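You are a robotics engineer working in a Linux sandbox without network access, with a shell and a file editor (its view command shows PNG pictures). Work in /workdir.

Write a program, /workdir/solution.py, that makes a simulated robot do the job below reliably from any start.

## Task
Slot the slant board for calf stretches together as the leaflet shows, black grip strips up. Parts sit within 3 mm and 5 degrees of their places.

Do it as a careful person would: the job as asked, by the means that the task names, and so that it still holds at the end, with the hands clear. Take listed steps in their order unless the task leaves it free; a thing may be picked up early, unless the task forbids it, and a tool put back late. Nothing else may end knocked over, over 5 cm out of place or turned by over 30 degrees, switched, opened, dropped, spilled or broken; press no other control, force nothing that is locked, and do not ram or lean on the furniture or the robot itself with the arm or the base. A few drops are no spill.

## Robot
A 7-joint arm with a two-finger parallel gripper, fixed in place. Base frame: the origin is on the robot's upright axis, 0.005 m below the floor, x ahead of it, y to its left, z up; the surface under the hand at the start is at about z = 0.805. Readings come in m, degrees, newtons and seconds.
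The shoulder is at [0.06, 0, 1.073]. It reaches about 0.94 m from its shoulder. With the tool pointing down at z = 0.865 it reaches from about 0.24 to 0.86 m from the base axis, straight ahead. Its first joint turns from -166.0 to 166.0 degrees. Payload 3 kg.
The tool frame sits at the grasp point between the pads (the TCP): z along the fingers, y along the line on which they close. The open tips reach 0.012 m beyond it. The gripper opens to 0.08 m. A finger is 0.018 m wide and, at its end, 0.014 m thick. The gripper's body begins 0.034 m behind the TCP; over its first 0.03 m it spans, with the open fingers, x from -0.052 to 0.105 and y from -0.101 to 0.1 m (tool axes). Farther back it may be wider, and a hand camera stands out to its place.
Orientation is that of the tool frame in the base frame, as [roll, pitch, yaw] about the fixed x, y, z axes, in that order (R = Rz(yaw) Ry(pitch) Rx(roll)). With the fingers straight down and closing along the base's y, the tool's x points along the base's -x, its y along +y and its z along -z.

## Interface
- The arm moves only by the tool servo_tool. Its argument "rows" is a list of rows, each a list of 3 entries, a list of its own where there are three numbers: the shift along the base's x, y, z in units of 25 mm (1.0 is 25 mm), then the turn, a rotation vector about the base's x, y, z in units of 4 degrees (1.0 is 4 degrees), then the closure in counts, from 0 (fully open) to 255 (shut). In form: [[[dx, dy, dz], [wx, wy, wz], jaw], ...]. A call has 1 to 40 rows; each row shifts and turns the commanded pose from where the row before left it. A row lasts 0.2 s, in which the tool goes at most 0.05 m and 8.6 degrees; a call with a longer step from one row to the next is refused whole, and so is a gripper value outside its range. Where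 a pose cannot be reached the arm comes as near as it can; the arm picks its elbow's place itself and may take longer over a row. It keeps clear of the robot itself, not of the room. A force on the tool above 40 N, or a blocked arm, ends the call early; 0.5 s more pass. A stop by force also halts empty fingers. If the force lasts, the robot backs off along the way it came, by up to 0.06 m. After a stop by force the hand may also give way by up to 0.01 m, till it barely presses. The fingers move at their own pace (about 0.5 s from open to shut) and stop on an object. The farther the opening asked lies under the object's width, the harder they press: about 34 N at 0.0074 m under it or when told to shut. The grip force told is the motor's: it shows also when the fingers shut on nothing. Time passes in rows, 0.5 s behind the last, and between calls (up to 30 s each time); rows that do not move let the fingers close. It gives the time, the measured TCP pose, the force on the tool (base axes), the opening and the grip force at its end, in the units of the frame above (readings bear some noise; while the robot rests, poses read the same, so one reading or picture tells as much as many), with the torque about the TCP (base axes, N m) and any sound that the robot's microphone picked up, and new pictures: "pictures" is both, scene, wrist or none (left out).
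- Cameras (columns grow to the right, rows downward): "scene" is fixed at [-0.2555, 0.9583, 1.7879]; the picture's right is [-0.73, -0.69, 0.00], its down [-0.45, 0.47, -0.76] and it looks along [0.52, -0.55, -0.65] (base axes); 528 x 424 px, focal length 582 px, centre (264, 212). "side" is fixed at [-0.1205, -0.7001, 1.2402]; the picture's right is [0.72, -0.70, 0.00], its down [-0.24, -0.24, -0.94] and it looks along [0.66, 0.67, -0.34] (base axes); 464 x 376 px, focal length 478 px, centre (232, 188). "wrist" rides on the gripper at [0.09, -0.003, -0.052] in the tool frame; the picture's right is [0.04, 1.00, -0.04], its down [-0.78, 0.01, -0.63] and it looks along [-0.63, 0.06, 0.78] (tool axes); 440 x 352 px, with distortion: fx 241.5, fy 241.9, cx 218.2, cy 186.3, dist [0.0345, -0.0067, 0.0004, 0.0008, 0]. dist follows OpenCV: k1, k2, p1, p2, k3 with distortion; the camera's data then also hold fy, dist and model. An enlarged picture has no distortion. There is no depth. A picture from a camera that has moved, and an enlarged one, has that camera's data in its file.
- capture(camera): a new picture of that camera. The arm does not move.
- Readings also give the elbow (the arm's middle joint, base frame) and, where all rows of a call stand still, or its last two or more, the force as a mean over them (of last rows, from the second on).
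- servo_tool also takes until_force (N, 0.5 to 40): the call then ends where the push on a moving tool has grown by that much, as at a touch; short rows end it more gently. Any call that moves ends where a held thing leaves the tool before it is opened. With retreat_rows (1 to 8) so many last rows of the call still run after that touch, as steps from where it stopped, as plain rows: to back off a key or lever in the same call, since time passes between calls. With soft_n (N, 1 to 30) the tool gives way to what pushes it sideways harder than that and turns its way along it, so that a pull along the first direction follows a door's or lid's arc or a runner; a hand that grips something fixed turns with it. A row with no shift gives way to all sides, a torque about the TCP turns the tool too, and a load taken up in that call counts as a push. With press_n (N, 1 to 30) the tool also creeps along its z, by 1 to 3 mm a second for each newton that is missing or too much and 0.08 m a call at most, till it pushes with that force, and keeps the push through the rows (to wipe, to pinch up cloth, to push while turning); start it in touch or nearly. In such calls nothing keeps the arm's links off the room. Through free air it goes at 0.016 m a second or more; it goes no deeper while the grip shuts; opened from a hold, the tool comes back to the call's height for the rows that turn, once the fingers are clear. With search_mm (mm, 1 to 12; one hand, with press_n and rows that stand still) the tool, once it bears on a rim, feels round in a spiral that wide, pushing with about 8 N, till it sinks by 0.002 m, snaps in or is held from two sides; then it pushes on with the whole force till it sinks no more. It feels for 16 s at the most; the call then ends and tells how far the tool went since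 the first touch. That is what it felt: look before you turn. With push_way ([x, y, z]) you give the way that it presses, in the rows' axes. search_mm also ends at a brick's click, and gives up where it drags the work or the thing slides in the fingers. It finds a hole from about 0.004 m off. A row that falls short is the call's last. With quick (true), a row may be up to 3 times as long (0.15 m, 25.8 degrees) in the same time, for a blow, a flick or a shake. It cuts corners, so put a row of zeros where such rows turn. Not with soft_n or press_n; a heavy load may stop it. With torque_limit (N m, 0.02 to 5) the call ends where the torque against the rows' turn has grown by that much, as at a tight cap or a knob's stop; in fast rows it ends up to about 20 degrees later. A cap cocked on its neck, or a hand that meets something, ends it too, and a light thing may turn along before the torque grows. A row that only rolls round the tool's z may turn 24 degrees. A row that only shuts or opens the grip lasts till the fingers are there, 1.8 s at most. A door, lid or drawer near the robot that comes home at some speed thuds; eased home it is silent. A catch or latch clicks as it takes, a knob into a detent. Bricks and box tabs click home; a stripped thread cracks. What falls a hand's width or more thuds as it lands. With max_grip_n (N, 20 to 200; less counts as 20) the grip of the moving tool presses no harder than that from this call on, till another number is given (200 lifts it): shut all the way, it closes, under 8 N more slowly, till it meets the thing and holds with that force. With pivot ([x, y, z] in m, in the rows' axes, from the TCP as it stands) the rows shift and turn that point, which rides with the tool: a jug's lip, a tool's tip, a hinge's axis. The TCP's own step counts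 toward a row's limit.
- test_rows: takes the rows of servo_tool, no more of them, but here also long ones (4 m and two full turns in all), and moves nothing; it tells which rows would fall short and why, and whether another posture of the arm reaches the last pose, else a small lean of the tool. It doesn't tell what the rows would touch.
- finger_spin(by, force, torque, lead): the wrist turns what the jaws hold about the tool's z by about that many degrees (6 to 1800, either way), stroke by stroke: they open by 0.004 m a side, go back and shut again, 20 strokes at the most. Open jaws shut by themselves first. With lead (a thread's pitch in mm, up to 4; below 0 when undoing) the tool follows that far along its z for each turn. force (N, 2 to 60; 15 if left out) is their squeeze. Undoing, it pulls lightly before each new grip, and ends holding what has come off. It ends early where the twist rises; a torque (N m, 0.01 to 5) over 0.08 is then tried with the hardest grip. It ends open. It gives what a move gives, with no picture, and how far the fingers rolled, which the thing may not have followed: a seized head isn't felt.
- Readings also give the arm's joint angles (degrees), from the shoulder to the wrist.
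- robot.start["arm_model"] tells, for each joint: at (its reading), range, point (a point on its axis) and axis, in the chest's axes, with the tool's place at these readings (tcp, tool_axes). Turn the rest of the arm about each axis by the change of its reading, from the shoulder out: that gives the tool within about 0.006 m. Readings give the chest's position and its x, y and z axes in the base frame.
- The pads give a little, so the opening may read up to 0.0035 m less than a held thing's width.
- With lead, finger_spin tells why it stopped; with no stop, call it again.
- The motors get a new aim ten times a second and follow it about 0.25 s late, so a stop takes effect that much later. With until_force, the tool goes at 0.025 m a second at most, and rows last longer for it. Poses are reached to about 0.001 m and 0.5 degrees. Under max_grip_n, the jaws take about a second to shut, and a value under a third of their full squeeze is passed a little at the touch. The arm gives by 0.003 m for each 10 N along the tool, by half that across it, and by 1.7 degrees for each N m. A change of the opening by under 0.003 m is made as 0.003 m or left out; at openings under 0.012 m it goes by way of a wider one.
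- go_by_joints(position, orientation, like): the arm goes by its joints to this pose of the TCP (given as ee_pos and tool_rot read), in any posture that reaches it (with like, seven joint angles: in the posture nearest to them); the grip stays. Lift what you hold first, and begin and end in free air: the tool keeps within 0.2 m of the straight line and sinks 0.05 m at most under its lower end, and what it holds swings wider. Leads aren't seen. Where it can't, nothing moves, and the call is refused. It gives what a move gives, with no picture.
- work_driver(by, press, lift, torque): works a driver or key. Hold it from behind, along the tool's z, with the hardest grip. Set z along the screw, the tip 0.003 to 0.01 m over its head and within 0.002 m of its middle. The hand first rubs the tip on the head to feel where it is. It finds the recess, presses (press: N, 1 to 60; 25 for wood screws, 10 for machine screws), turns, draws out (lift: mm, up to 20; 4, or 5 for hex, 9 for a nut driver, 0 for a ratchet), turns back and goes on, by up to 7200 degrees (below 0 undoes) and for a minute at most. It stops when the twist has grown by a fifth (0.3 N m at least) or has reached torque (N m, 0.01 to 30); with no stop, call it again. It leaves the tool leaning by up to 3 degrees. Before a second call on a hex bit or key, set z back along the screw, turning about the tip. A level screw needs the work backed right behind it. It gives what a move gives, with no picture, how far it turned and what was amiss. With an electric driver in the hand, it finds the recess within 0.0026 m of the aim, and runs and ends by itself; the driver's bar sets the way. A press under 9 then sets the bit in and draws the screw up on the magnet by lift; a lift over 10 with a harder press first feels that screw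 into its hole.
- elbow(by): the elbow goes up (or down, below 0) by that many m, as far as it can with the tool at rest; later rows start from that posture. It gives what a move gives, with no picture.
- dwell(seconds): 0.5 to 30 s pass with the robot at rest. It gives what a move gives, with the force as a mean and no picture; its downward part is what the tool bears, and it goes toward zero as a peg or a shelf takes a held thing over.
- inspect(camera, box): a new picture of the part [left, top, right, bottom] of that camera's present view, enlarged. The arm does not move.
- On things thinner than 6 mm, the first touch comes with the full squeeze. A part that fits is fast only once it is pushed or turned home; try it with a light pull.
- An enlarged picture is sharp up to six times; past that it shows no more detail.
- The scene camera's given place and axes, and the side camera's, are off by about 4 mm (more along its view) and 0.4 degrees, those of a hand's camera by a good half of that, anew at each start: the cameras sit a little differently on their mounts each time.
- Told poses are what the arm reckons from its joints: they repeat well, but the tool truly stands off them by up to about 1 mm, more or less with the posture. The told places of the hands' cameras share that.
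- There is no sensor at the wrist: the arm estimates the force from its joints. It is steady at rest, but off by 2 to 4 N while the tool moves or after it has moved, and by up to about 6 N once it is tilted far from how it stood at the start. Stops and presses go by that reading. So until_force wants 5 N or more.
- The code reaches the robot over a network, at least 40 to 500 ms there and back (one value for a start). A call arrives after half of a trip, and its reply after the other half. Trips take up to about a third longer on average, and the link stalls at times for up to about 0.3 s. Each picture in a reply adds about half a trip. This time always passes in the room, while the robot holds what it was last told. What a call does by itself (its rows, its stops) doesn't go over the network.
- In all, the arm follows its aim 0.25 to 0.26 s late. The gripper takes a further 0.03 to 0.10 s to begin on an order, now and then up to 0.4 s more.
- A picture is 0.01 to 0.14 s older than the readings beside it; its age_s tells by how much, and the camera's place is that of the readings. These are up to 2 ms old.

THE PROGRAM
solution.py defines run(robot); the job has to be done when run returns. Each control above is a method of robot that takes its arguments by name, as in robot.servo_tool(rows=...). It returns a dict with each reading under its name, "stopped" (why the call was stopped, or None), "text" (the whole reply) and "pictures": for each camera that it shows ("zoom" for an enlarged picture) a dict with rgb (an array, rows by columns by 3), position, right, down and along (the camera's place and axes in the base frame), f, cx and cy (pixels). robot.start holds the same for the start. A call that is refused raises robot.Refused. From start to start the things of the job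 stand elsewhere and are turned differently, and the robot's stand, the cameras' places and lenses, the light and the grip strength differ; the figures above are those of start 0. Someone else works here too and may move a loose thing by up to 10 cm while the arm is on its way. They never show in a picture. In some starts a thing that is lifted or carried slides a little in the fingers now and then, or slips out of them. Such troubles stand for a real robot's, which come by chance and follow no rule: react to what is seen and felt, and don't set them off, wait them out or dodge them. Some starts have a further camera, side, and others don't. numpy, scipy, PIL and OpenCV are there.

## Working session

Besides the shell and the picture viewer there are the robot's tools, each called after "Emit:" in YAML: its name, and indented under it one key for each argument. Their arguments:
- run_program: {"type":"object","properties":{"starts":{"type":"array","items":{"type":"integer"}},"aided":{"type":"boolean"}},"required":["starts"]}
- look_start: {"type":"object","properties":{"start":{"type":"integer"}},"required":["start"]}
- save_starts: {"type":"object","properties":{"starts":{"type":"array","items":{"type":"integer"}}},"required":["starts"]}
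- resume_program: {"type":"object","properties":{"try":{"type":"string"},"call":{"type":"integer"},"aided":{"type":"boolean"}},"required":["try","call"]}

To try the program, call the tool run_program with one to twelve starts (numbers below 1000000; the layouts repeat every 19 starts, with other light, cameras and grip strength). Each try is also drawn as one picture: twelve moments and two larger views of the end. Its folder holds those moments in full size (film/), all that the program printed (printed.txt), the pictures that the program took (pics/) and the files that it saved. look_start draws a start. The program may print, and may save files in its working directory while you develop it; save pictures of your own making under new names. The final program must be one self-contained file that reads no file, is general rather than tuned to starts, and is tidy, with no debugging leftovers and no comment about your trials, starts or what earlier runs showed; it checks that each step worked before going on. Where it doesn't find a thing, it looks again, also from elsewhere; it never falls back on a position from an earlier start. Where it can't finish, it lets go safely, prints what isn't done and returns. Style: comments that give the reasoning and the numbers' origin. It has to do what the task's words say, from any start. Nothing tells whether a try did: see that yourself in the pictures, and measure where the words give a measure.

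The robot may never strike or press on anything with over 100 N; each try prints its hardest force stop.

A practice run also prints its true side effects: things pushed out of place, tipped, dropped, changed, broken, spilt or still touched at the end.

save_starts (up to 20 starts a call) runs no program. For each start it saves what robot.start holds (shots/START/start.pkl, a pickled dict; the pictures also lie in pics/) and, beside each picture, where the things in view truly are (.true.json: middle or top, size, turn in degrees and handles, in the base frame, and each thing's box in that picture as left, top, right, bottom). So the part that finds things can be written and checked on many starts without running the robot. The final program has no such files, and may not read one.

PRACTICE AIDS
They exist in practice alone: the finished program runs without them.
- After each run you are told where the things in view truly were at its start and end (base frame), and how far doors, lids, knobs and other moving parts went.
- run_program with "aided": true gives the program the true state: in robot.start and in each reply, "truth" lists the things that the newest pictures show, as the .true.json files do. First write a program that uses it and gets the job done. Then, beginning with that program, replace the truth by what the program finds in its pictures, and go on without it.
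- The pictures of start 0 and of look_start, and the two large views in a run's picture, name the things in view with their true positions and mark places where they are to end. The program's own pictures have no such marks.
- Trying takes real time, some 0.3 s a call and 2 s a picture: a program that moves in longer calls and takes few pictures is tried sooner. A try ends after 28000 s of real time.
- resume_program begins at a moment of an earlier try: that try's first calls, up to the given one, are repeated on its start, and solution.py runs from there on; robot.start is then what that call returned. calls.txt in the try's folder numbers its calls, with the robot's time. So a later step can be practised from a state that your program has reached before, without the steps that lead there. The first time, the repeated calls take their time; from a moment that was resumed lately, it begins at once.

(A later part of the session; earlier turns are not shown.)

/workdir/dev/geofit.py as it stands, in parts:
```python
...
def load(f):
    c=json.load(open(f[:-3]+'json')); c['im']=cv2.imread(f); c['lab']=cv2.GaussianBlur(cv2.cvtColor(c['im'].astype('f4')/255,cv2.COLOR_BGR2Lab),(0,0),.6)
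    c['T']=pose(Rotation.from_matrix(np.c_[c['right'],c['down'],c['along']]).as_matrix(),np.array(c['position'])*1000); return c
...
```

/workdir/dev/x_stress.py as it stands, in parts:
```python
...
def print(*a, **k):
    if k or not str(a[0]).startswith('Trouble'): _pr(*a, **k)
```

```bash
cd /workdir; cat src/35_find.py src/45_plan.py
```

```text
# --------------------------------------------------------------------------------------
# Finding: each straight line in a picture may be an edge of the part that is sought.
# --------------------------------------------------------------------------------------

# Scores of find(), which count colours too: look-alikes in the room stay below CLEAR.
CLEAR, LIKELY = 0.57, 0.48
NO_POSES = np.zeros((0, 4, 4))


def segments(view, table):
    """The rays to both ends of each straight line that is over 30 mm long on the table."""
    if view.segments is None:
        red, green, blue = np.moveaxis(16 * np.sqrt(view.rgb), -1, 0)
        found = [cv2.createLineSegmentDetector(0, 0.8, 0.6, 1.0).detect(tone.astype(np.uint8))[0]
                 for tone in ((red + green + blue) / 3, np.clip(128 + red - blue, 0, 255))]
        pixels = np.concatenate([np.zeros((0, 1, 4))] + [f for f in found if f is not None])
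        rays = view.rays(pixels.reshape(-1, 2, 2))
        rays = rays[rays[..., 2].max(1) < -0.5]
        spots = view.meet(rays, table)
        view.segments = rays[norm(spots[:, 1] - spots[:, 0], axis=1) > 30]
    return view.segments


def resting_poses(part, view, table):
    """The poses that come of sliding and turning the part where it rests, until one of its
    edges covers a line in the picture."""
    rays, frames = segments(view, table), [NO_POSES]
    normals = unit(np.cross(rays[:, 0], rays[:, 1]))
    for start, end, ridge in part.shape.lines:
        start, end = carry(part.stretched(), [start, end])
        way, length = unit(end - start), norm(end - start)
        if part.pose[2, :3] @ ridge < 0.5:
            continue
        # The edge has to lie in the plane of the two rays, which it does at two headings.
        spread = np.arccos(np.clip(-normals[:, 2] * way[2] / norm(normals[:, :2], axis=1)
                                   / norm(way[:2]), -1, 1))
        for side, along in itertools.product((-1, 1), np.arange(12, length - 10, 4)):
            angles = bearing(normals.T) - bearing(way) + side * np.degrees(spread)
            axes = Rotation.from_rotvec(np.outer(angles, Z), degrees=True).as_matrix()
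            point = start + along * way
            spots = view.meet(rays, point[2])
            moves = np.tile(np.eye(4), (len(rays), 1, 1))
            moves[:, :3, :3], moves[:, :3, 3] = axes, spots.mean(1) - axes @ point
            fits = 0.4 * norm(spots[:, 1] - spots[:, 0], axis=1) < min(along, length - along)
            frames.append(moves[fits] @ part.pose)
    return np.concatenate(frames)


def middles_of(part, frames):
    return (frames @ np.r_[part.at(np.eye(4)).middle(), 1])[:, :3]


def best(part, frames, views, count):
    return frames[np.argsort(-likeness(part, frames, views))[:count]]


def polish(part, frames, views, slack):
    """The likeliest of the poses, after they have been jiggled by less and less."""
    dice = np.random.default_rng(0)
    middle = shift(*part.at(np.eye(4)).middle())
    for share, count in ((1, 8), (0.7, 6), (0.5, 4), (0.3, 2)):
        steps = np.r_[[np.zeros(6)], dice.normal(size=(40, 6)) * slack * share]
        jiggles = middle @ twists(steps) @ inv(middle)
        frames = (best(part, frames, views, count)[:, None] @ jiggles).reshape(-1, 4, 4)
    return part.at(best(part, frames, views, 1)[0], part.held)


def resting(part, up, height):
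    """The part on a level surface, with its middle over the origin and the given axis up."""
    stance = turn(180 * X if up[2] < 0 else 90 * np.cross(up, Z))
    x, y, _ = part.at(stance).middle()
    return part.at(shift(-x, -y, height - part.at(stance).corners()[:, 2].min()) @ stance)


def at_rest(part, ups, views, table):
    """Rough poses of a part that rests level, with one of the given axes up, on the table
    or on something as thick as the plate."""
    rough = [NO_POSES]
    for up, view in itertools.product(ups, views):
        if len(segments(view, table)):
            frames = resting_poses(resting(part, up, table + FELT), view, table)
            frames = best(part, frames, [view], 800)
            # One picture can't tell the height, so the others get a choice along its rays.
            sight = middles_of(part, frames) - view.eye
            for rise in range(-16, 17, 8):
                rough.append(frames.copy())
                rough[-1][:, :3, 3] += rise * sight / sight[:, 2:]
    return np.concatenate(rough)


def line_in_room(rays, view, views, table):
    """The ends of a line of the picture, at the heights where the other views see it too."""
    heights = table + np.arange(-3.0, 200, 3)
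    ends = view.meet(rays[:, None], heights[:, None])
    # Every pair of heights that is no steeper than 50 degrees.
    first, last = np.nonzero(abs(heights[:, None] - heights) < 1.2 * norm(ends[0, 0] - ends[1, 0]))
    support = np.zeros(len(first))
    for other in views:
        local = carry(inv(other.pose), ends).astype(np.float32)
        a, b = local[..., :2] / np.maximum(local[..., 2:], 1)
        along = b[last] - a[first]
        x, y = (a[first] + along * np.linspace(0.05, 0.95, 6, dtype=np.float32)[:, None, None]).T
        support += other.look_up(x, y, other.direction(*along.T)[:, None], 0)[0].mean(1)
    return np.array([ends[0, first[support.argmax()]], ends[1, last[support.argmax()]]])


def lines_in_room(part, view, views, table, known):
    """The 30 boldest lines of the picture that may be edges of the part: they have its colour
    on one side, and lie neither on the desk nor on a known part."""
    rays, lines = segments(view, table), []
    if not len(rays):
        return lines
    helpers = sorted(views, key=lambda other: norm(other.eye - view.eye))[1:5]
    starts, ends = np.swapaxes(view.project(view.eye + 100 * rays), 0, 1)
    pixels, side = np.linspace(starts, ends, 10), 2.5 * unit(ends - starts)[:, ::-1] * (1, -1)
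    left, right = (sample(view.rgb, pixels + way).mean(0) for way in (side, -side))
    colour = np.maximum(view.colours(left), view.colours(right))[part.shape.colours[-1]]
    for k in np.argsort(-colour * norm(np.log((left + 15) / (right + 15)), axis=1) * norm(ends - starts, axis=1))[:120]:
        points = np.linspace(*line_in_room(rays[k], view, helpers, table), 5)
        if points[:, 2].max() > table + 9 and all(depth_in(points, other.solids()).min() < -5 for other in known):
            lines.append(points[[0, -1]])
    return lines[:30]


def leaning(part, views, table, known):
    """Rough poses of a part that lies any way at all: rolled about each line in the room."""
    rolls = np.array([turn(angle * X) for angle in range(0, 360, 15 if part.name in BARS else 5)])
    rolls = np.r_[rolls, turn(180 * Y) @ rolls]
    edges = [(part.scale * norm(end - start),
              inv(pose(np.c_[unit(end - start), unit(ridge), unit(np.cross(end - start, ridge))],
                       part.scale * (start + end) / 2)))
             for start, end, ridge in part.shape.lines if start[1] > 0 or part.name == "wedge"]
    rough = [NO_POSES]
    for view in views:
        for start, end in lines_in_room(part, view, views, table, known):
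            way, level = unit(end - start), unit(np.cross(Z, end - start))
            line = pose(np.c_[way, level, np.cross(way, level)], (start + end) / 2) @ rolls
            line, frames = line[line[:, :3, 1] @ unit(view.eye - start) > -0.6], [NO_POSES]
            for length, back in edges:
                play = (length - norm(end - start) + 8) * (norm(end - start) > length / 3)
                frames += [line @ (shift(slide) @ back) for slide in np.arange(3 - play / 2, play / 2, 6)]
            frames = np.concatenate(frames)
            lowest = (frames[:, 2, :3] @ part.shape.corners.T).min(1) * part.scale + frames[:, 2, 3]
            rough.append(best(part, frames[lowest > table - 12], [view], 200))
    return np.concatenate(rough)


def find(part, rough, views, known, wanted=1):
    """Up to `wanted` such parts near the rough poses, besides the known ones; surest first."""
    middles = middles_of(part, rough)
    scores, found, chosen = likeness(part, rough, views), [], []
    for other in known:
        scores[depth_in(middles, other.solids()) > -4] = 0
    for rank in range(30 * wanted):
        if scores.max(initial=0) < (0.12 if len(chosen) < wanted else 0.55 * chosen[-1].score):
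            break
        k = scores.argmax()
        alike = (norm(middles - middles[k], axis=1) < 14) & (abs(rough[:, :, 0] @ rough[k, :, 0]) > 0.99)
        alike &= rough[:, :, 2] @ rough[k, :, 2] > 0.9
        first = scores[k]
        scores[alike] = 0
        near = sorted(views, key=lambda view: norm(view.eye - middles[k]))
        near = [view for view in near if view.shows(part.at(rough[k]).corners()).mean() > 0.6][:5]
        if len(near) > 1:
            guess = polish(part, rough[alike], near, [2, 2, 3, 2, 2, 1.5])
            guess.rough, guess.rank = first, rank
            fit([guess], near, [5, 5, 5, 2, 2, 3], known, scale_slack=1e-6 if known else 0.05)
            guess.score = np.sqrt(judge(guess, near, known) * likeness(guess, guess.pose[None], views)[0])
            found.append(guess)
        chosen = []
        for guess in sorted(found, key=lambda guess: -guess.score):
            if guess.score > LIKELY and len(chosen) < wanted and not clash(guess, known + chosen):
                chosen.append(guess)
    return chosen


class Desk:
    """A map of where the desk is bare: there it has the colour that prevails round the
    plate, and its grain lies on the same spot from one viewpoint as from the next."""

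    CELL, HALF = 2.0, 900.0

    def __init__(self, views, plate, table):
        self.origin, self.table, self.stale = plate.pose[:2, 3] - self.HALF, table, False
        steps = np.arange(0, 2 * self.HALF, self.CELL)
        xs, ys = np.meshgrid(self.origin[0] + steps, self.origin[1] + steps, indexing="ij")
        places = np.dstack([xs, ys, 0 * xs + table])
        plans, seen = [], []
        for view in views:
            pixels = view.project(places)
            plans.append(np.log(sample(view.rgb, pixels) + 8) @ View.OPPONENT.T)
            seen.append(view.shows(places.reshape(-1, 3)).reshape(xs.shape))
        ring = abs(depth_in(places + 5 * Z, plate.solids()) + 25) < 15
        colour = np.median(np.concatenate([plan[ring & mask] for plan, mask in zip(plans, seen)]), 0)
        odd = [norm((cv2.blur(plan, (3, 3)) - colour) / (0.6, 0.11, 0.16), axis=2) > 1 for plan in plans]
        grains = [plan[..., 0] - cv2.GaussianBlur(plan[..., 0], (0, 0), 2) for plan in plans]
        grains = [grain / np.sqrt(cv2.blur(grain ** 2, (9, 9)) + 1e-6) for grain in grains]
        agree, pairs = 0.0, 0.1
        for a, b, mask_a, mask_b in zip(grains, grains[1:], seen, seen[1:]):
            # The arm's told poses may be a cell out against each other.
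            fits = [cv2.blur(a * np.roll(b, step, (0, 1)), (19, 19))
                    for step in itertools.product((-1, 0, 1), repeat=2)]
            agree, pairs = agree + np.max(fits, 0) * (mask_a & mask_b), pairs + (mask_a & mask_b)
        # Small gaps in the agreement are just places where the grain is faint.
        level = cv2.morphologyEx(np.uint8(agree / pairs > 0.3), cv2.MORPH_CLOSE, np.ones((13, 13)))
        bare = (level > 0) & (np.sum(np.logical_and(odd, seen), 0) < 0.4 * np.sum(seen, 0))
        # How far it is from each cell to the nearest thing or edge.
        self.room = self.CELL * cv2.distanceTransform(bare.astype(np.uint8), cv2.DIST_L2, 3)
        # What is not bare, but has bare desk round it, is a thing of unknown height.
        top = np.zeros(bare.shape, np.uint8)
        if self.room.max() > 10:
            cv2.fillConvexPoly(top, cv2.convexHull(np.argwhere(self.room.T > 10).astype(np.int32)), 1)
        self.clutter = top & ~bare
        # How far it is to the desk's edge, up to 140 mm, which a part that falls hardly rolls.
        self.inland = (self.CELL * cv2.distanceTransform(top, cv2.DIST_L2, 3)).clip(max=140)
        self.spots = places[::10, ::10][self.room[::10, ::10] > 20]

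    def below(self, points, values):
        cells = np.clip((points[..., :2] - self.origin) / self.CELL, 0, len(values) - 1).astype(int)
        return values[cells[..., 0], cells[..., 1]]

    def risk(self, points):
        """The share of the points that are over things, the lower the more. Most things on
        the desk are about 50 mm high, hardly any over 250 mm."""
        return (self.below(points, self.clutter) * ramp(points[..., 2] - self.table, 250, 50)).mean(-1)


# --------------------------------------------------------------------------------------
# Where the parts go, and the ways to hold them.
# --------------------------------------------------------------------------------------

def leaflet(scale, near_side):
    """Steps 2 to 6 of the leaflet: each part's name and pose in the plate's frame.

    The tall rib goes first, because beside the low one it is in the hand's way. The slats
    go from the heel bar upwards, so the uphill finger always has room."""
    steps = [(name, shift(x) @ turn(90 * Z)) for name, (x, *_) in RIBS.items()]
    steps += [("wedge", shift(y=side * GAUGE)) for side in (near_side, -near_side)]
    for name, along in zip(["heel bar"] + ["slat"] * 5, PEGS):
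        steps.append((name, on_slope(along) @ shift(z=BARS[name][2]) @ turn(90 * Z)))
    return [(name, pose(frame[:3, :3], frame[:3, 3] * scale)) for name, frame in steps]


def twins(name, frame):
    """The poses in which a part looks and fits the same."""
    return [frame] if name == "wedge" else [frame, frame @ turn(180 * Z)]


def mates(name, scale):
    """The two points at which a part meets those that carry it."""
    if name in RIBS:
        return scale * box([-RIBS[name][1], RIBS[name][1]], [0], [-TAB])
    if name in BARS:
        return scale * box([-GAUGE, GAUGE], [0], [-BARS[name][2]])
    return scale * np.array([(x, 0, z) for x, z in WEDGE_NOTCHES])


def stances(name):
    """The axes that can point up while the part rests on a level surface."""
    return [Z, -X, Y, -Y] + [X] * (name != "wedge") + [-Z] * (name in ("slat", *RIBS))


def turns_left(name, up):
    """How many quarter turns it takes to set a part upright, given its axis that points up.

    The hand is too wide to roll a part over near the desk; it can only tip it about the
    line on which the jaws close. So the way leads over standing on end. The tall rib is
    wider than the jaws open, so lying flat it is first taken by its tab."""
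    axis = abs(up).argmax()
    return (1, 3 if name == "tall rib" else 2, 0 if up[2] > 0 else 2)[axis]


def entry_tilt(below, scale, depth):
    """How a slat, gripped `depth` below its top, gets onto its pegs: the angle by which it
    leans uphill, and the height of its underside above the slope when it is let go.

    The gap to the part below is narrower than a finger (9 mm at the heel bar, 14 mm at a
    slat). Leaning lifts the downhill fingertip over that part while the pegs are already in
    the holes. This is the least lean that gets them half in, or else as deep as they go."""
    _, half, height = np.multiply(BARS["slat"], scale)
    _, their_half, their_height = np.multiply(BARS[below], scale)
    wall = scale * (PEGS[1] - PEGS[0] if below == "heel bar" else PEGS[2] - PEGS[1]) - their_half
    angles = np.radians(np.arange(38))
    over = their_height + 0.5 - (height - depth) / np.cos(angles) - wall * np.tan(angles)
    heights = np.maximum(half * np.sin(angles), over).clip(scale * PEG_LENGTH / 2)
    return np.degrees(angles[heights.argmin()]), heights.min()


class Grip:
    """The tool's pose in a part's frame, and the part's width there. The hand may come in
    rolled by a few degrees; the part lines up with the pads as they close."""

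    def __init__(self, frame, width, cost=0.0, roll=0.0):
        self.frame, self.width, self.cost, self.roll = frame, width, cost, roll
        self.rolled = frame @ turn(roll * X)


class Entry:
    """How a part that is held with the grip comes down on its seat."""

    def __init__(self, part, seat, grip, below):
        self.seat, self.grip, self.up = seat, grip, seat[:3, 2]
        self.mates = mates(part.name, part.scale)
        self.middle = carry(seat, self.mates).mean(0)
        # The heights at which something has to find its slot or hole. A wedge meets the tall
        # rib, the low rib, the tall rib's notch (2 mm later if it rubs), and the low rib's.
        self.is_wedge, self.scale = part.name == "wedge", part.scale
        self.gates = part.scale * np.array([85, 46, 43.5, 41.5, 23] if self.is_wedge else [PEG_LENGTH])
        self.tilt = self.stop = 0.0
        if part.name == "slat":
            self.tilt, self.stop = entry_tilt(below, part.scale, -carry(grip.frame, FINGERTIP)[:, 2].min())

    def tool(self, height):
        """The tool's pose that has the part at this height above its seat.

        A wedge that bears on a rib turns a little in the fingers, which swings its foot towards
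        that rib. So it comes from the other side, and the load helps it into the notch."""
        lead = self.is_wedge * np.interp(height / self.scale, (0, 21, 25, 39, 42), (0, 0.5, 0.5, -0.3, -1.3))
        leant = turn_about(self.middle, self.tilt * unit(np.cross(self.up, Z))) @ self.seat
        return shift(*height * self.up) @ leant @ shift(lead) @ self.grip.frame

    def height(self, tool):
        """How far the part's higher end is above its seat."""
        return max((carry(tool @ inv(self.grip.frame), self.mates) - carry(self.seat, self.mates)) @ self.up)


def sunk(depth, pitch):
    """A pitched tool whose fingertips' foremost corner lies at z = depth."""
    return shift(z=depth - carry(turn(pitch * Y), FINGERTIP)[:, 2].max()) @ turn(pitch * Y)


def top_of(name, scale):
    """A frame on a part's top, over its centre of mass, with z leading into the part."""
    top = on_slope(160) if name == "wedge" else shift(z=RIBS[name][2] if name in RIBS else 0)
    return pose(top[:3, :3], top[:3, 3] * scale) @ turn(180 * X)


@functools.lru_cache
def fitting_grips(name, scale):
    """The grips with which a part can be put in its place: from above, near its centre of
    mass. Boards are taken with the whole pad; bars so that the fingers clear what is below."""
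    top, depth = top_of(name, scale), {"slat": 9, "heel bar": 18}.get(name, 25)
    width = 2 * scale * (BARS[name][1] if name in BARS else BOARD)
    most = {"slat": 10, "heel bar": 40}.get(name, 20)
    pitches = range(-most, most + 1, 10)
    # The far wedge may stand so far off that the hand only gets there leaning.
    rolls = range(-10, 11, 2) if name == "wedge" else (0, 3, -3)
    grips = []
    for flip, slide, pitch in itertools.product((0, 180), range(-24, 25, 12), pitches):
        frame = top @ shift(slide) @ sunk(depth, pitch) @ turn(flip * Z)
        cost = abs(slide) / 12 + abs(pitch) / 10 + (name == "wedge") * flip / 60
        if hand_clears(frame, width + 4, [Part(name, np.eye(4), scale)]):
            grips += [Grip(frame, width, cost + abs(roll) / 2, roll) for roll in rolls]
    return grips


def grips_along(part, face, pitch):
    """The grips that come in through a face of the part (a frame: the jaws close along its y
    and enter along its z) and have 40 square mm of each pad on the part. The cost grows with
    the twist that the part's weight can put on the pads."""
    solids, corners = part.solids(), part.corners()
    inside = box(*map(np.arange, corners.min(0) + 2, corners.max(0), [4] * 3))
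    inside = inside[depth_in(inside, solids) > 0]
    weight = 4 ** 3 * len(inside) * 7e-6    # newtons, for wood of 700 kg a cubic metre
    low, high = np.sort(carry(inv(face), corners), axis=0)[[0, -1]]
    for x in np.arange(low[0] - 7, high[0] + 7, 1 if high[0] - low[0] < 110 else 4):
        probes = box([x], np.linspace(low[1], high[1], 9), [0]).clip(low + 1, high - 1) * (1, 1, 0)
        surface = passage(carry(face, probes), face[:3, 2], solids)[0].min()
        for depth in {min(depth, high[2] - low[2] - 1.2) for depth in (14, 22)}:
            frame = face @ shift(x, 0, surface) @ sunk(depth, pitch)
            near, far = passage(carry(frame, PAD), face[:3, 1], solids)
            touch, width = PAD[(near < near.min() + 5) & (far > far.max() - 5)], far.max() - near.min()
            if 0 < width < FULLY_OPEN - 2.5 and len(touch) >= 10:
                lever = norm((carry(inv(frame), inside.mean(0)) - touch.mean(0))[::2])
                radius = norm(touch - touch.mean(0), axis=1).mean()
                yield Grip(frame @ shift(y=near.min() + width / 2), width,
                           weight * lever / radius / 5 + 80 / len(touch))


@functools.lru_cache
def all_grips(name, scale):
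    """For each way of turning the hand: the grips that keep it off the part, best first, and
    thinned out to one in 8 mm."""
    part, groups = Part(name, np.eye(4), scale), []
    for (across, entry), sign, pitch in itertools.product(
            itertools.permutations((X, Y, Z), 2), (-1, 1), (0, 15, -15, 33, -33, 45, -45)):
        face = pose(np.c_[np.cross(across, sign * entry), across, sign * entry])
        grips = sorted(grips_along(part, face, pitch), key=lambda grip: grip.cost)
        for flip in (0, 180):
            groups.append([])
            for grip in grips:
                frame = grip.frame @ turn(flip * Z)
                if (all(norm(frame - other.frame) >= 8 for other in groups[-1])
                        and hand_clears(frame, min(grip.width + 3.2, FULLY_OPEN), [part])):
                    groups[-1].append(Grip(frame, grip.width, grip.cost))
    return list(filter(None, groups))


def hand_clears(tool, opening, parts):
    """Whether the hand is 1 mm clear of the parts."""
    points = carry(tool, hand_points(round(opening * 2) / 2))
    for part in parts:
        corners = part.corners()
        near = points[((points > corners.min(0) - 6) & (points < corners.max(0) + 6)).all(1)]
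        if len(near) and depth_in(near, part.solids(pegs=True)).max() > -1:
            return False
    return True
```

```bash
cd /workdir; cat src/55_planner.py
```

```text
# --------------------------------------------------------------------------------------
# Choosing grips, and spots on the desk to set parts down.
# --------------------------------------------------------------------------------------

HAND_SKETCH = thinned(hand_points(FULLY_OPEN)[hand_points(FULLY_OPEN)[:, 2] < -37], 120)
APPROACH = 45.0     # the hand comes in and leaves this far along the fingers
# A part to pick up, and how. Without a spot, it goes straight to its place in the board;
# without an opening, it is dragged to the spot.
Move = collections.namedtuple("Move", "part grip opening spot")


class Planner:
    def __init__(self, arm, scene):
        self.arm, self.scene = arm, scene
        self.failed = []    # tool poses at which a grip has failed
        self.barred = []    # and those on the way to which the arm was stopped
        self.used_spots = []    # where parts have been set down or dragged to
        self.touched = []       # where drags have begun

    def hand_fits(self, tool, opening, parts):
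        """Whether the hand is clear of the parts and the desk. Where the desk isn't bare there
        may be the parts' stands, which are up to 30 mm high."""
        desk, own = self.scene.desk, hand_points(round(opening))
        points = carry(tool, own)
        floor = np.where(own[:, 2] > -37, -1.5, np.where(desk.below(points, desk.clutter), 32, 8))
        return (points[:, 2] - self.scene.table > floor).all() and hand_clears(tool, opening, parts)

    def tilt_fits(self, tool, table):
        """Low over the desk, a tilt of over 60 degrees brings the wrist's joints too near it."""
        return tilt_of(tool) < np.interp(tool[2, 3] - table, (60, 88, 130), (60, 76, 92))

    def failures(self, part):
        return sum(norm(tool[:3, 3] - part.middle()) < 80 for tool in self.failed)

    def opening_for(self, part, grip, obstacles):
        """The widest opening with which the hand can come in for the grip, or None. Where
        grips have failed, something unseen may be in the way, so the fingers keep closer."""
        tool = part.pose @ grip.rolled
        others = [other for other in obstacles if other is not part and not other.held]
        rooms = (8, 5, 3, 1.6)[min(self.failures(part), 2):]
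        openings = [min(grip.width + 2 * room, FULLY_OPEN) for room in rooms]
        if (self.tilt_fits(tool, self.scene.table) and self.hand_fits(tool, openings[-1], others)
                and self.arm.reaches(tool) and not any(close(tool, other, 60, 25) for other in self.barred)):
            top = max(other.corners()[:, 2].max() for other in others + [part])
            way_up = self.arm.way_up(tool @ shift(z=-APPROACH), top + 30)
            for opening in openings:
                if (all(self.hand_fits(tool @ shift(z=-back), opening, others) for back in (0, 15, 30, APPROACH))
                        and all(hand_clears(frame, opening, others + [part]) for frame in way_up)):
                    return opening
        return None

    def cost(self, part, grip):
        """A grip is dearer where one like it has failed, and with the camera turned outwards.
        At a toppled part it is dearer, too, with the hand tilted far or low over things."""
        tool = part.pose @ grip.rolled
        failures = sum(close(tool, other, 15, 12) for other in self.failed)
        cost = grip.cost + 3 * failures + abs(self.arm.polar(tool)[3] - 20) / 100
        if lean(part.pose) > 20:
            cost += max(tilt_of(tool) - 45, 0) / 10 + 10 * self.scene.desk.risk(carry(tool, HAND_SKETCH))
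        return cost

    def entry(self, grip):
        """How the part that is due gets to its seat with this grip, or None."""
        arm, scene = self.arm, self.scene
        due, build = scene.to_come()[0], [scene.plate] + scene.built
        entries = [Entry(due, seat, grip, build[-1].name)
                   for seat in twins(due.name, scene.seat(due.name, due.place))]
        for entry in sorted(entries, key=lambda entry: abs(arm.polar(entry.tool(0))[3] - 20)):
            # 3 mm short of the end, where a fingertip is meant to be all but touching.
            tool = entry.tool(entry.stop + 3)
            if arm.reaches(tool) and self.hand_fits(tool, grip.width, build):
                return entry
        return None

    def fitting_move(self, part, obstacles):
        """The best way to take the part so that it can go straight to its place, or None."""
        found, least = None, np.inf
        due = part.name == self.scene.to_come()[0].name
        grips = [grip for grip in fitting_grips(part.name, part.scale)
                 if self.tilt_fits(part.pose @ grip.frame, self.scene.table)]
        for cost, k in sorted((self.cost(part, grip), k) for k, grip in enumerate(grips)):
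            opening = cost < least and self.opening_for(part, grips[k], obstacles)
            if opening and (not due or self.entry(grips[k])):
                cost += 5 / (opening - grips[k].width)
                if cost < least:
                    found, least = Move(part, grips[k], opening, None), cost
        return found

    def moves(self, part, obstacles, most_turns):
        """Grips, openings and stances for setting the part down with at most so many quarter
        turns left: the best one for each way of the hand, in order of merit."""
        options = []
        for grips, up in itertools.product(all_grips(part.name, part.scale), stances(part.name)):
            left = turns_left(part.name, up)
            tilts = np.degrees(np.arccos(np.clip(-grips[0].frame[:3, 2] @ np.c_[part.pose[2, :3], up], -1, 1)))
            if left <= most_turns and tilts.max() < 92:
                options.append((self.cost(part, grips[0]) + 10 * left + tilts @ tilts / 2000, grips, up))
        for _, grips, up in sorted(options, key=lambda option: option[0]):
            placed = resting(part, up, 0).pose
            for grip in sorted(grips, key=lambda grip: self.cost(part, grip)) if self.failed else grips:
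                own = hand_points(round(grip.width))
                if (self.tilt_fits(placed @ grip.frame, 0)
                        and (carry(placed @ grip.frame, own)[:, 2] > np.where(own[:, 2] > -37, 0, 8)).all()):
                    opening = self.arm.spare_reach(part.pose @ grip.frame) > 0 and self.opening_for(part, grip, obstacles)
                    if opening:
                        yield grip, opening, up
                        break

    def can_go_on(self, part, obstacles):
        """Whether the part, lying as given, could be put in or turned nearer to upright."""
        left = turns_left(part.name, part.pose[2, :3])
        return any(self.moves(part, obstacles, left - 1)) if left else self.fitting_move(part, obstacles)

    def spot_for(self, part, grip, up):
        """The part as it will stand on the bare desk, or None. The hand has to get there,
        and get at it again when its turn comes."""
        arm, scene, desk = self.arm, self.scene, self.scene.bare_desk()
        model = resting(part, up, 0)
        hand = carry(model.pose @ grip.frame, HAND_SKETCH)
        options = []
        for heading in range(0, 360, 15):
            outline, low = (desk.spots[:, None] + carry(turn(heading * Z), points)
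                            for points in (model.outline(), hand))
            # What stands may topple, so it wants more room than a bar that lies.
            room = desk.below(outline, desk.room).min(1).clip(max=20 + model.corners()[:, 2].max() / 6)
            worth = (room - 600 * desk.risk(low) - norm(desk.spots - part.middle(), axis=1) / 50
                     - (norm(desk.spots - arm.shoulder, axis=1) - 650).clip(0) / 6)
            worth += desk.below(desk.spots, desk.inland) / 6
            # A spot that has been used may be why the part has to be moved again.
            worth -= 30 * sum(norm((desk.spots - spot)[:, :2], axis=1) < 50 for spot in self.used_spots)
            options += [(worth[k], heading, desk.spots[k]) for k in np.flatnonzero(room > 6)]
        obstacles = [other for other in scene.others(part) if not other.held]
        obstacles += itertools.takewhile(lambda other: other.name != part.name, scene.to_come())
        tried = set()
        for _, heading, spot in sorted(options, key=lambda option: -option[0]):
            placed = part.at(shift(*spot) @ turn(heading * Z) @ model.pose)
            placed.set_aside, region = True, (heading, *spot // 80)
            if region not in tried and arm.reaches(placed.pose @ grip.frame):
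                tried.add(region)
                if (all(depth_in(placed.outline(), other.solids()).max() < -12 for other in obstacles)
                        and self.opening_for(placed, grip, obstacles) and self.can_go_on(placed, obstacles)):
                    return placed
            if len(tried) > 120:
                break
        return None

    def detour(self, part):
        """A move that sets the part down nearer to upright, or at least with room round it."""
        scene = self.scene
        left = turns_left(part.name, part.pose[2, :3])
        for most_turns in (left - part.set_aside, left + 1):
            for grip, opening, up in itertools.islice(self.moves(part, scene.others(), most_turns), 8):
                spot = self.spot_for(part, grip, up)
                if spot:
                    return Move(part, grip, opening, spot)
        return None

    def slides(self, part, headings):
        """Shifts of a lying part that keep it on the desk and off other parts, best first.
        Unless it heads for the bare desk it goes 40 mm at most, for it may push something."""
        desk, outline, options = self.scene.bare_desk(), part.outline(150) + 2 * Z, []
        solids = [planes for other in self.scene.others(part) for planes in other.solids()]
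        for heading in headings:
            cost, way = 0, carry(turn(heading * Z), X)
            front = outline @ way > part.middle() @ way
            for length in range(10, 200, 10):
                step = length * way
                room, gap = desk.below(outline + step, desk.room), -depth_in(outline + step, solids).max()
                if gap < -1:
                    break
                cost += 0.5 + 2 * (room == 0).mean()
                inland = desk.below(outline + step, desk.inland)
                if (inland > 0).mean() > 0.9 and length > 20 and (length <= 40 or (room[front] > 0).mean() > 0.8):
                    worth = 2 * room.clip(max=20).mean() + min(gap, 40) / 2 + inland.mean() / 10
                    worth -= 20 * sum(norm(part.middle() + step - spot) < 25 for spot in self.used_spots)
                    options.append((cost - worth, step))
        return [step for _, step in sorted(options, key=lambda option: option[0])]

    def touches(self, part, point):
        """The ways for the shut fingertips to get to a point at the part, most upright first."""
        tools = [shift(*point) @ tool_axes(heading) @ sunk(0, pitch)
                 for pitch in (0, 20, -20, 30, -30, 40, -40) for heading in range(0, 360, 15)]
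        tools.sort(key=lambda tool: 5 * tilt_of(tool) + abs(self.arm.polar(tool)[3] - 20))
        grips = [Grip(inv(part.pose) @ tool, 0) for tool in tools]
        return [grip for grip in grips if self.opening_for(part, grip, self.scene.others())]

    def drag(self, part):
        """A move that slides a lying part to where there is room, under the shut fingertips.
        A bar may be stuck in a gap, so it is rather pushed from one end."""
        others, middle = self.scene.others(part), part.middle()
        (below,), (above,) = passage(middle[None], Z, part.solids())
        if not 0 < above - below < 45:
            return None
        ends = [unit(side * part.pose[:3, 0] * (1, 1, 0)) for side in (1, -1) if part.name in BARS]
        ways = [(middle - (BARS[part.name][0] * part.scale + 20) * way, [bearing(way)]) for way in ends]
        ways.append((middle + above * Z, range(0, 360, 15)))
        # Once it is off what it leans on, it will lie on the nearest of its faces.
        up = max(np.r_[part.pose[:3, :3].T, -part.pose[:3, :3].T], key=lambda axis: axis[2])
        level = turn_about(middle, unit(np.cross(up, Z)) * np.degrees(np.arccos(min(up[2], 1))))
        # If no slide promises a grip, any change is better than none. A point at which the
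        # part has not followed the fingers comes last.
        options = sorted(itertools.product((True, False), ways),
                         key=lambda option: sum(norm((option[1][0] - tip)[:2]) < 20 for tip in self.touched))
        for choosy, (point, headings) in options:
            grips = self.touches(part, point)
            for step in self.slides(part, headings)[:80] if grips else ():
                stages = [part.at(shift(*share * step) @ part.pose) for share in (1, 0.75, 0.5, 0.25)]
                if not choosy or self.can_go_on(part.at(shift(*step) @ level @ part.pose), others):
                    for grip in grips:
                        if all(self.opening_for(stage, grip, others) for stage in stages):
                            return Move(part, grip, 0, stages[0])
        return None

    def choices(self):
        """Moves (or None) in the order in which they should be made."""
        scene = self.scene
        due = scene.to_come()[0]
        free = [part for part in scene.loose if not any(lies_over(other, part) for other in scene.loose)]
        free.sort(key=lambda part: norm(part.middle() - scene.plate.middle()))
        wanted = [part for part in free if part.name == due.name]
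        yield from (self.drag(part) for part in wanted if self.failures(part) > 2)
        # First what lies on the build, then what the next part would shut off from the hand.
        fixed = [scene.plate, due] + scene.built
        for part in itertools.chain((part for part in free if lies_over(part, scene.plate)),
                                    (part for part in free if not self.fitting_move(part, fixed))):
            if part in wanted:
                yield self.fitting_move(part, scene.others())
            yield self.detour(part)
        yield from (self.fitting_move(part, scene.others()) for part in wanted)
        yield from map(self.detour, wanted)
        yield from map(self.drag, wanted)
        # Last, clear away the neighbours of a wanted part.
        for part in scene.loose:
            near = [other for other in free if 0 < norm(other.middle() - part.middle()) < 180]
            near.sort(key=lambda other: norm(other.middle() - part.middle()))
            yield from map(self.detour, near if part.name == due.name else ())
```

```bash
cd /workdir; ls pics | head -60; ls . dev | head -120; df -h /workdir | tail -1
```

```text
a.png
b.png
m0.png
m9.png
.:
__pycache__
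build.sh
dev
mont.py
pics
runs
shots
solution.py
src
start0
tab.py

dev:
35_find_v2.py
50_job_v1.py
50_scene_v2.py
60_job_v2.py
chk.py
colstat.py
common.py
drop.py
ed.py
ev.sh
geofit.py
holds.py
hooks.py
ortho0.py
replay.py
show.py
slot.py
slot2.py
src_v1
state.py
sum.sh
t10.py
t11.py
t12.py
t13.py
t14.py
t15.py
t16.py
t17.py
t18.py
t19.py
t2.py
t20.py
t21.py
t22.py
t23.py
t24.py
t25.py
t26.py
t27.py
t28.py
t29.py
t3.py
t30.py
t31.py
t32.py
t33.py
t34.py
t35.py
t36.py
t37.py
t4.py
t5.py
t6.py
t7.py
t8.py
t9.py
tfind.py
tr.sh
x1.py
x_cal.py
x_drag.py
x_gate.py
x_jaw.py
x_off.py
x_one.py
x_stress.py
/dev/vda        252G   17G   65G  21% /
```

```bash
cd /workdir; cat dev/chk.py
```

```text
# stdin lines: start  plate x y z yaw  then x y z of low, tall, wedge, wedge, heel, 5 slats (mm, from the tool's reply)
from colstat import *
exec(open('/workdir/src/30_vision.py').read()); exec(open('/workdir/src/45_plan.py').read())
for line in sys.stdin:
    a=list(map(float,line.split())); P=shift(*a[1:4])@turn(a[4]*Z); Q=np.reshape(a[5:],(-1,3)); names=['low rib','tall rib','wedge','wedge','heel bar']+['slat']*5; out=[]
    for s in np.arange(.9,1.1,.002):
        for dy in (-.4,0,.4):   # yaw is rounded to a degree
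            M=[(n,Part(n,P@turn(dy*Z)@shift(z=10*s)@f,s).middle()) for n,f in leaflet(s,1)]
            e=[min(norm(m-q) for n,m in M if n==name) for name,q in zip(names,Q)]; out.append((norm(e),s,e))
    _,s,e=min(out); print(int(a[0]),'scale %.3f (layout %.3f)'%(s,true_scale(int(a[0]))),np.round(e,1),'OK' if max(e)<3 else 'BAD')
```

```bash
cd /workdir; ls shots | tr '\n' ' '; ls shots/3 shots/3/pics; python3 - <<'EOF'
import json,glob
for s in (0,1,2,3,4,5,6,7):
    for f in glob.glob(f'/workdir/shots/{s}/pics/*.true.json'):
        d=json.load(open(f)); d=d if isinstance(d,list) else d.get('things',d)
        for t in d:
            if 'leaflet' in str(t): print(s,f[-22:],t)
EOF
```

```text
0 1 10 11 12 13 14 15 16 17 18 2 3 4 5 6 7 8 9 shots/3:
pics
start.pkl

shots/3/pics:
000_scene.json
000_scene.png
000_scene.true.json
000_side.json
000_side.png
000_side.true.json
000_wrist.json
000_wrist.png
000_wrist.true.json
```

```bash
cd /workdir; python3 - <<'EOF'
from PIL import Image
ims=[Image.open(f'/workdir/shots/{s}/pics/000_scene.png').convert('RGB') for s in range(0,12)]
W,H=440,353
m=Image.new('RGB',(W*4,H*3))
for k,i in enumerate(ims): m.paste(i.resize((W,H)),(k%4*W,k//4*H))
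m.save('pics/a.png')
EOF
```

```text
(no output)
```

View /workdir/pics/a.png

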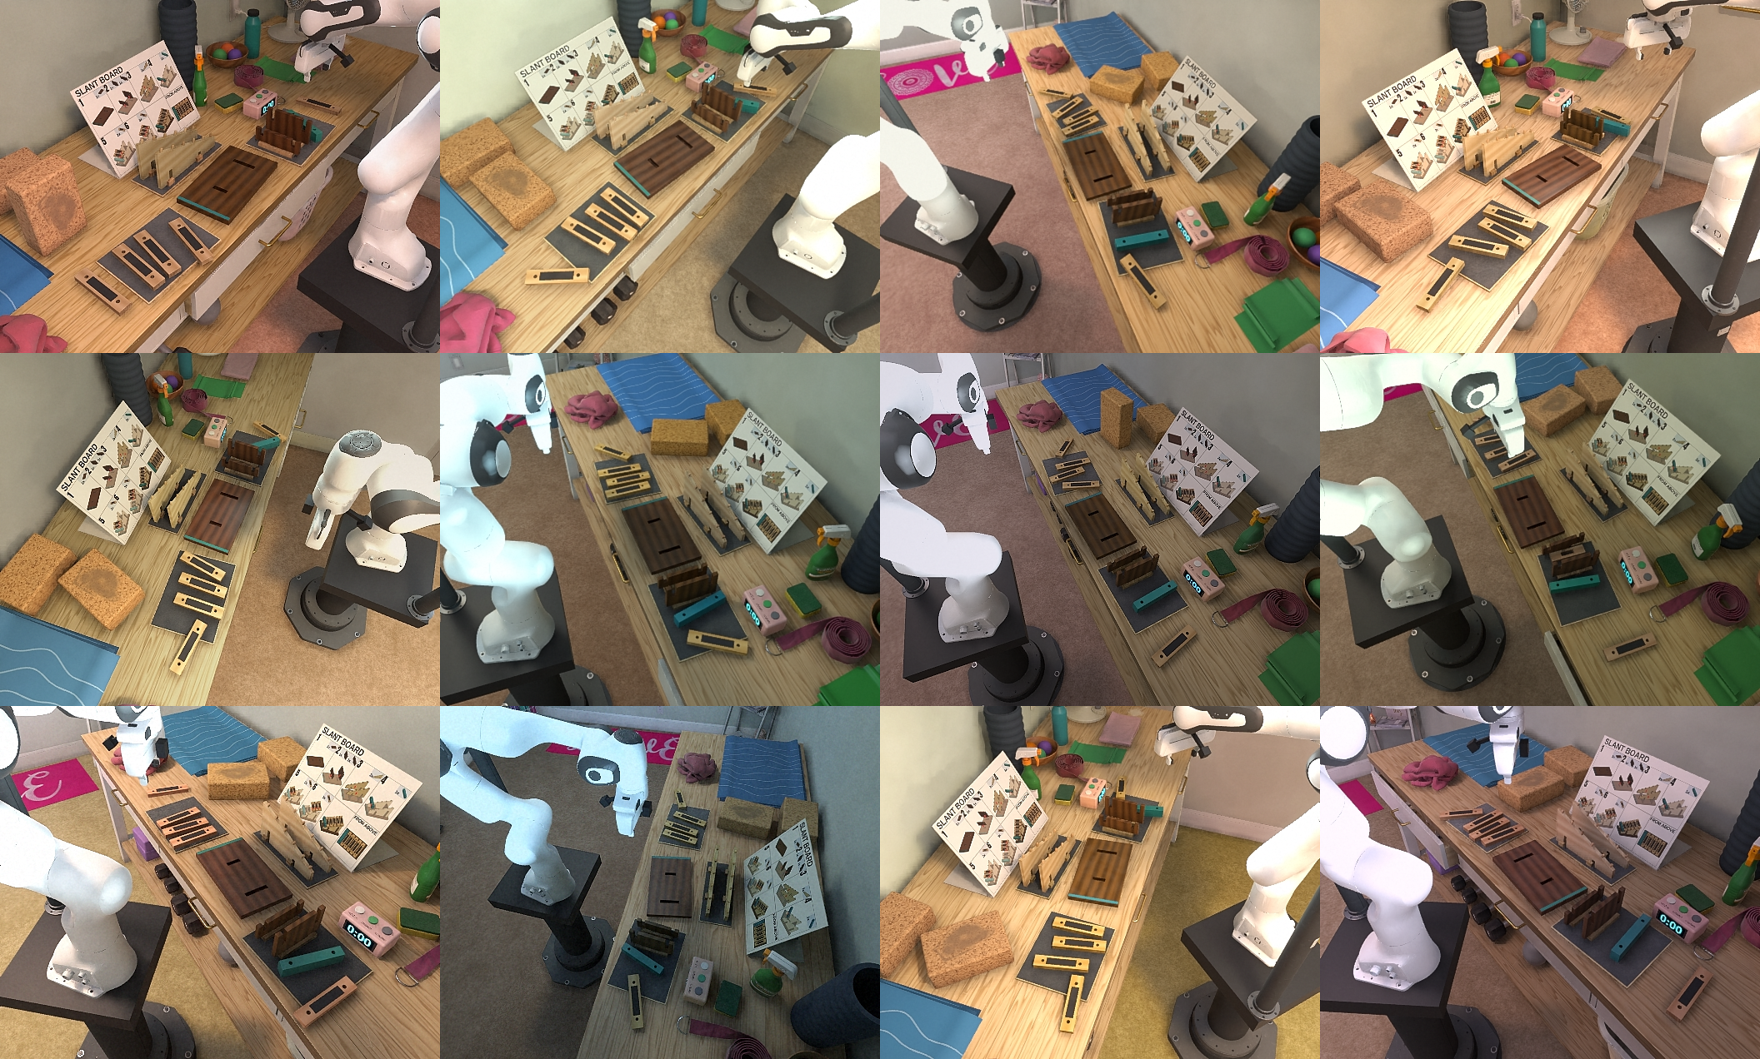

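```bash
cd /workdir; cat > solution.py <<'EOF'
def run(robot):
    for b in ([75,15,275,185],[310,55,485,220],[320,15,515,200],[310,25,485,170]):
        robot.inspect(camera="scene", box=b)
    raise RuntimeError("leaflet check only")
EOF
```

```text
(no output)
```

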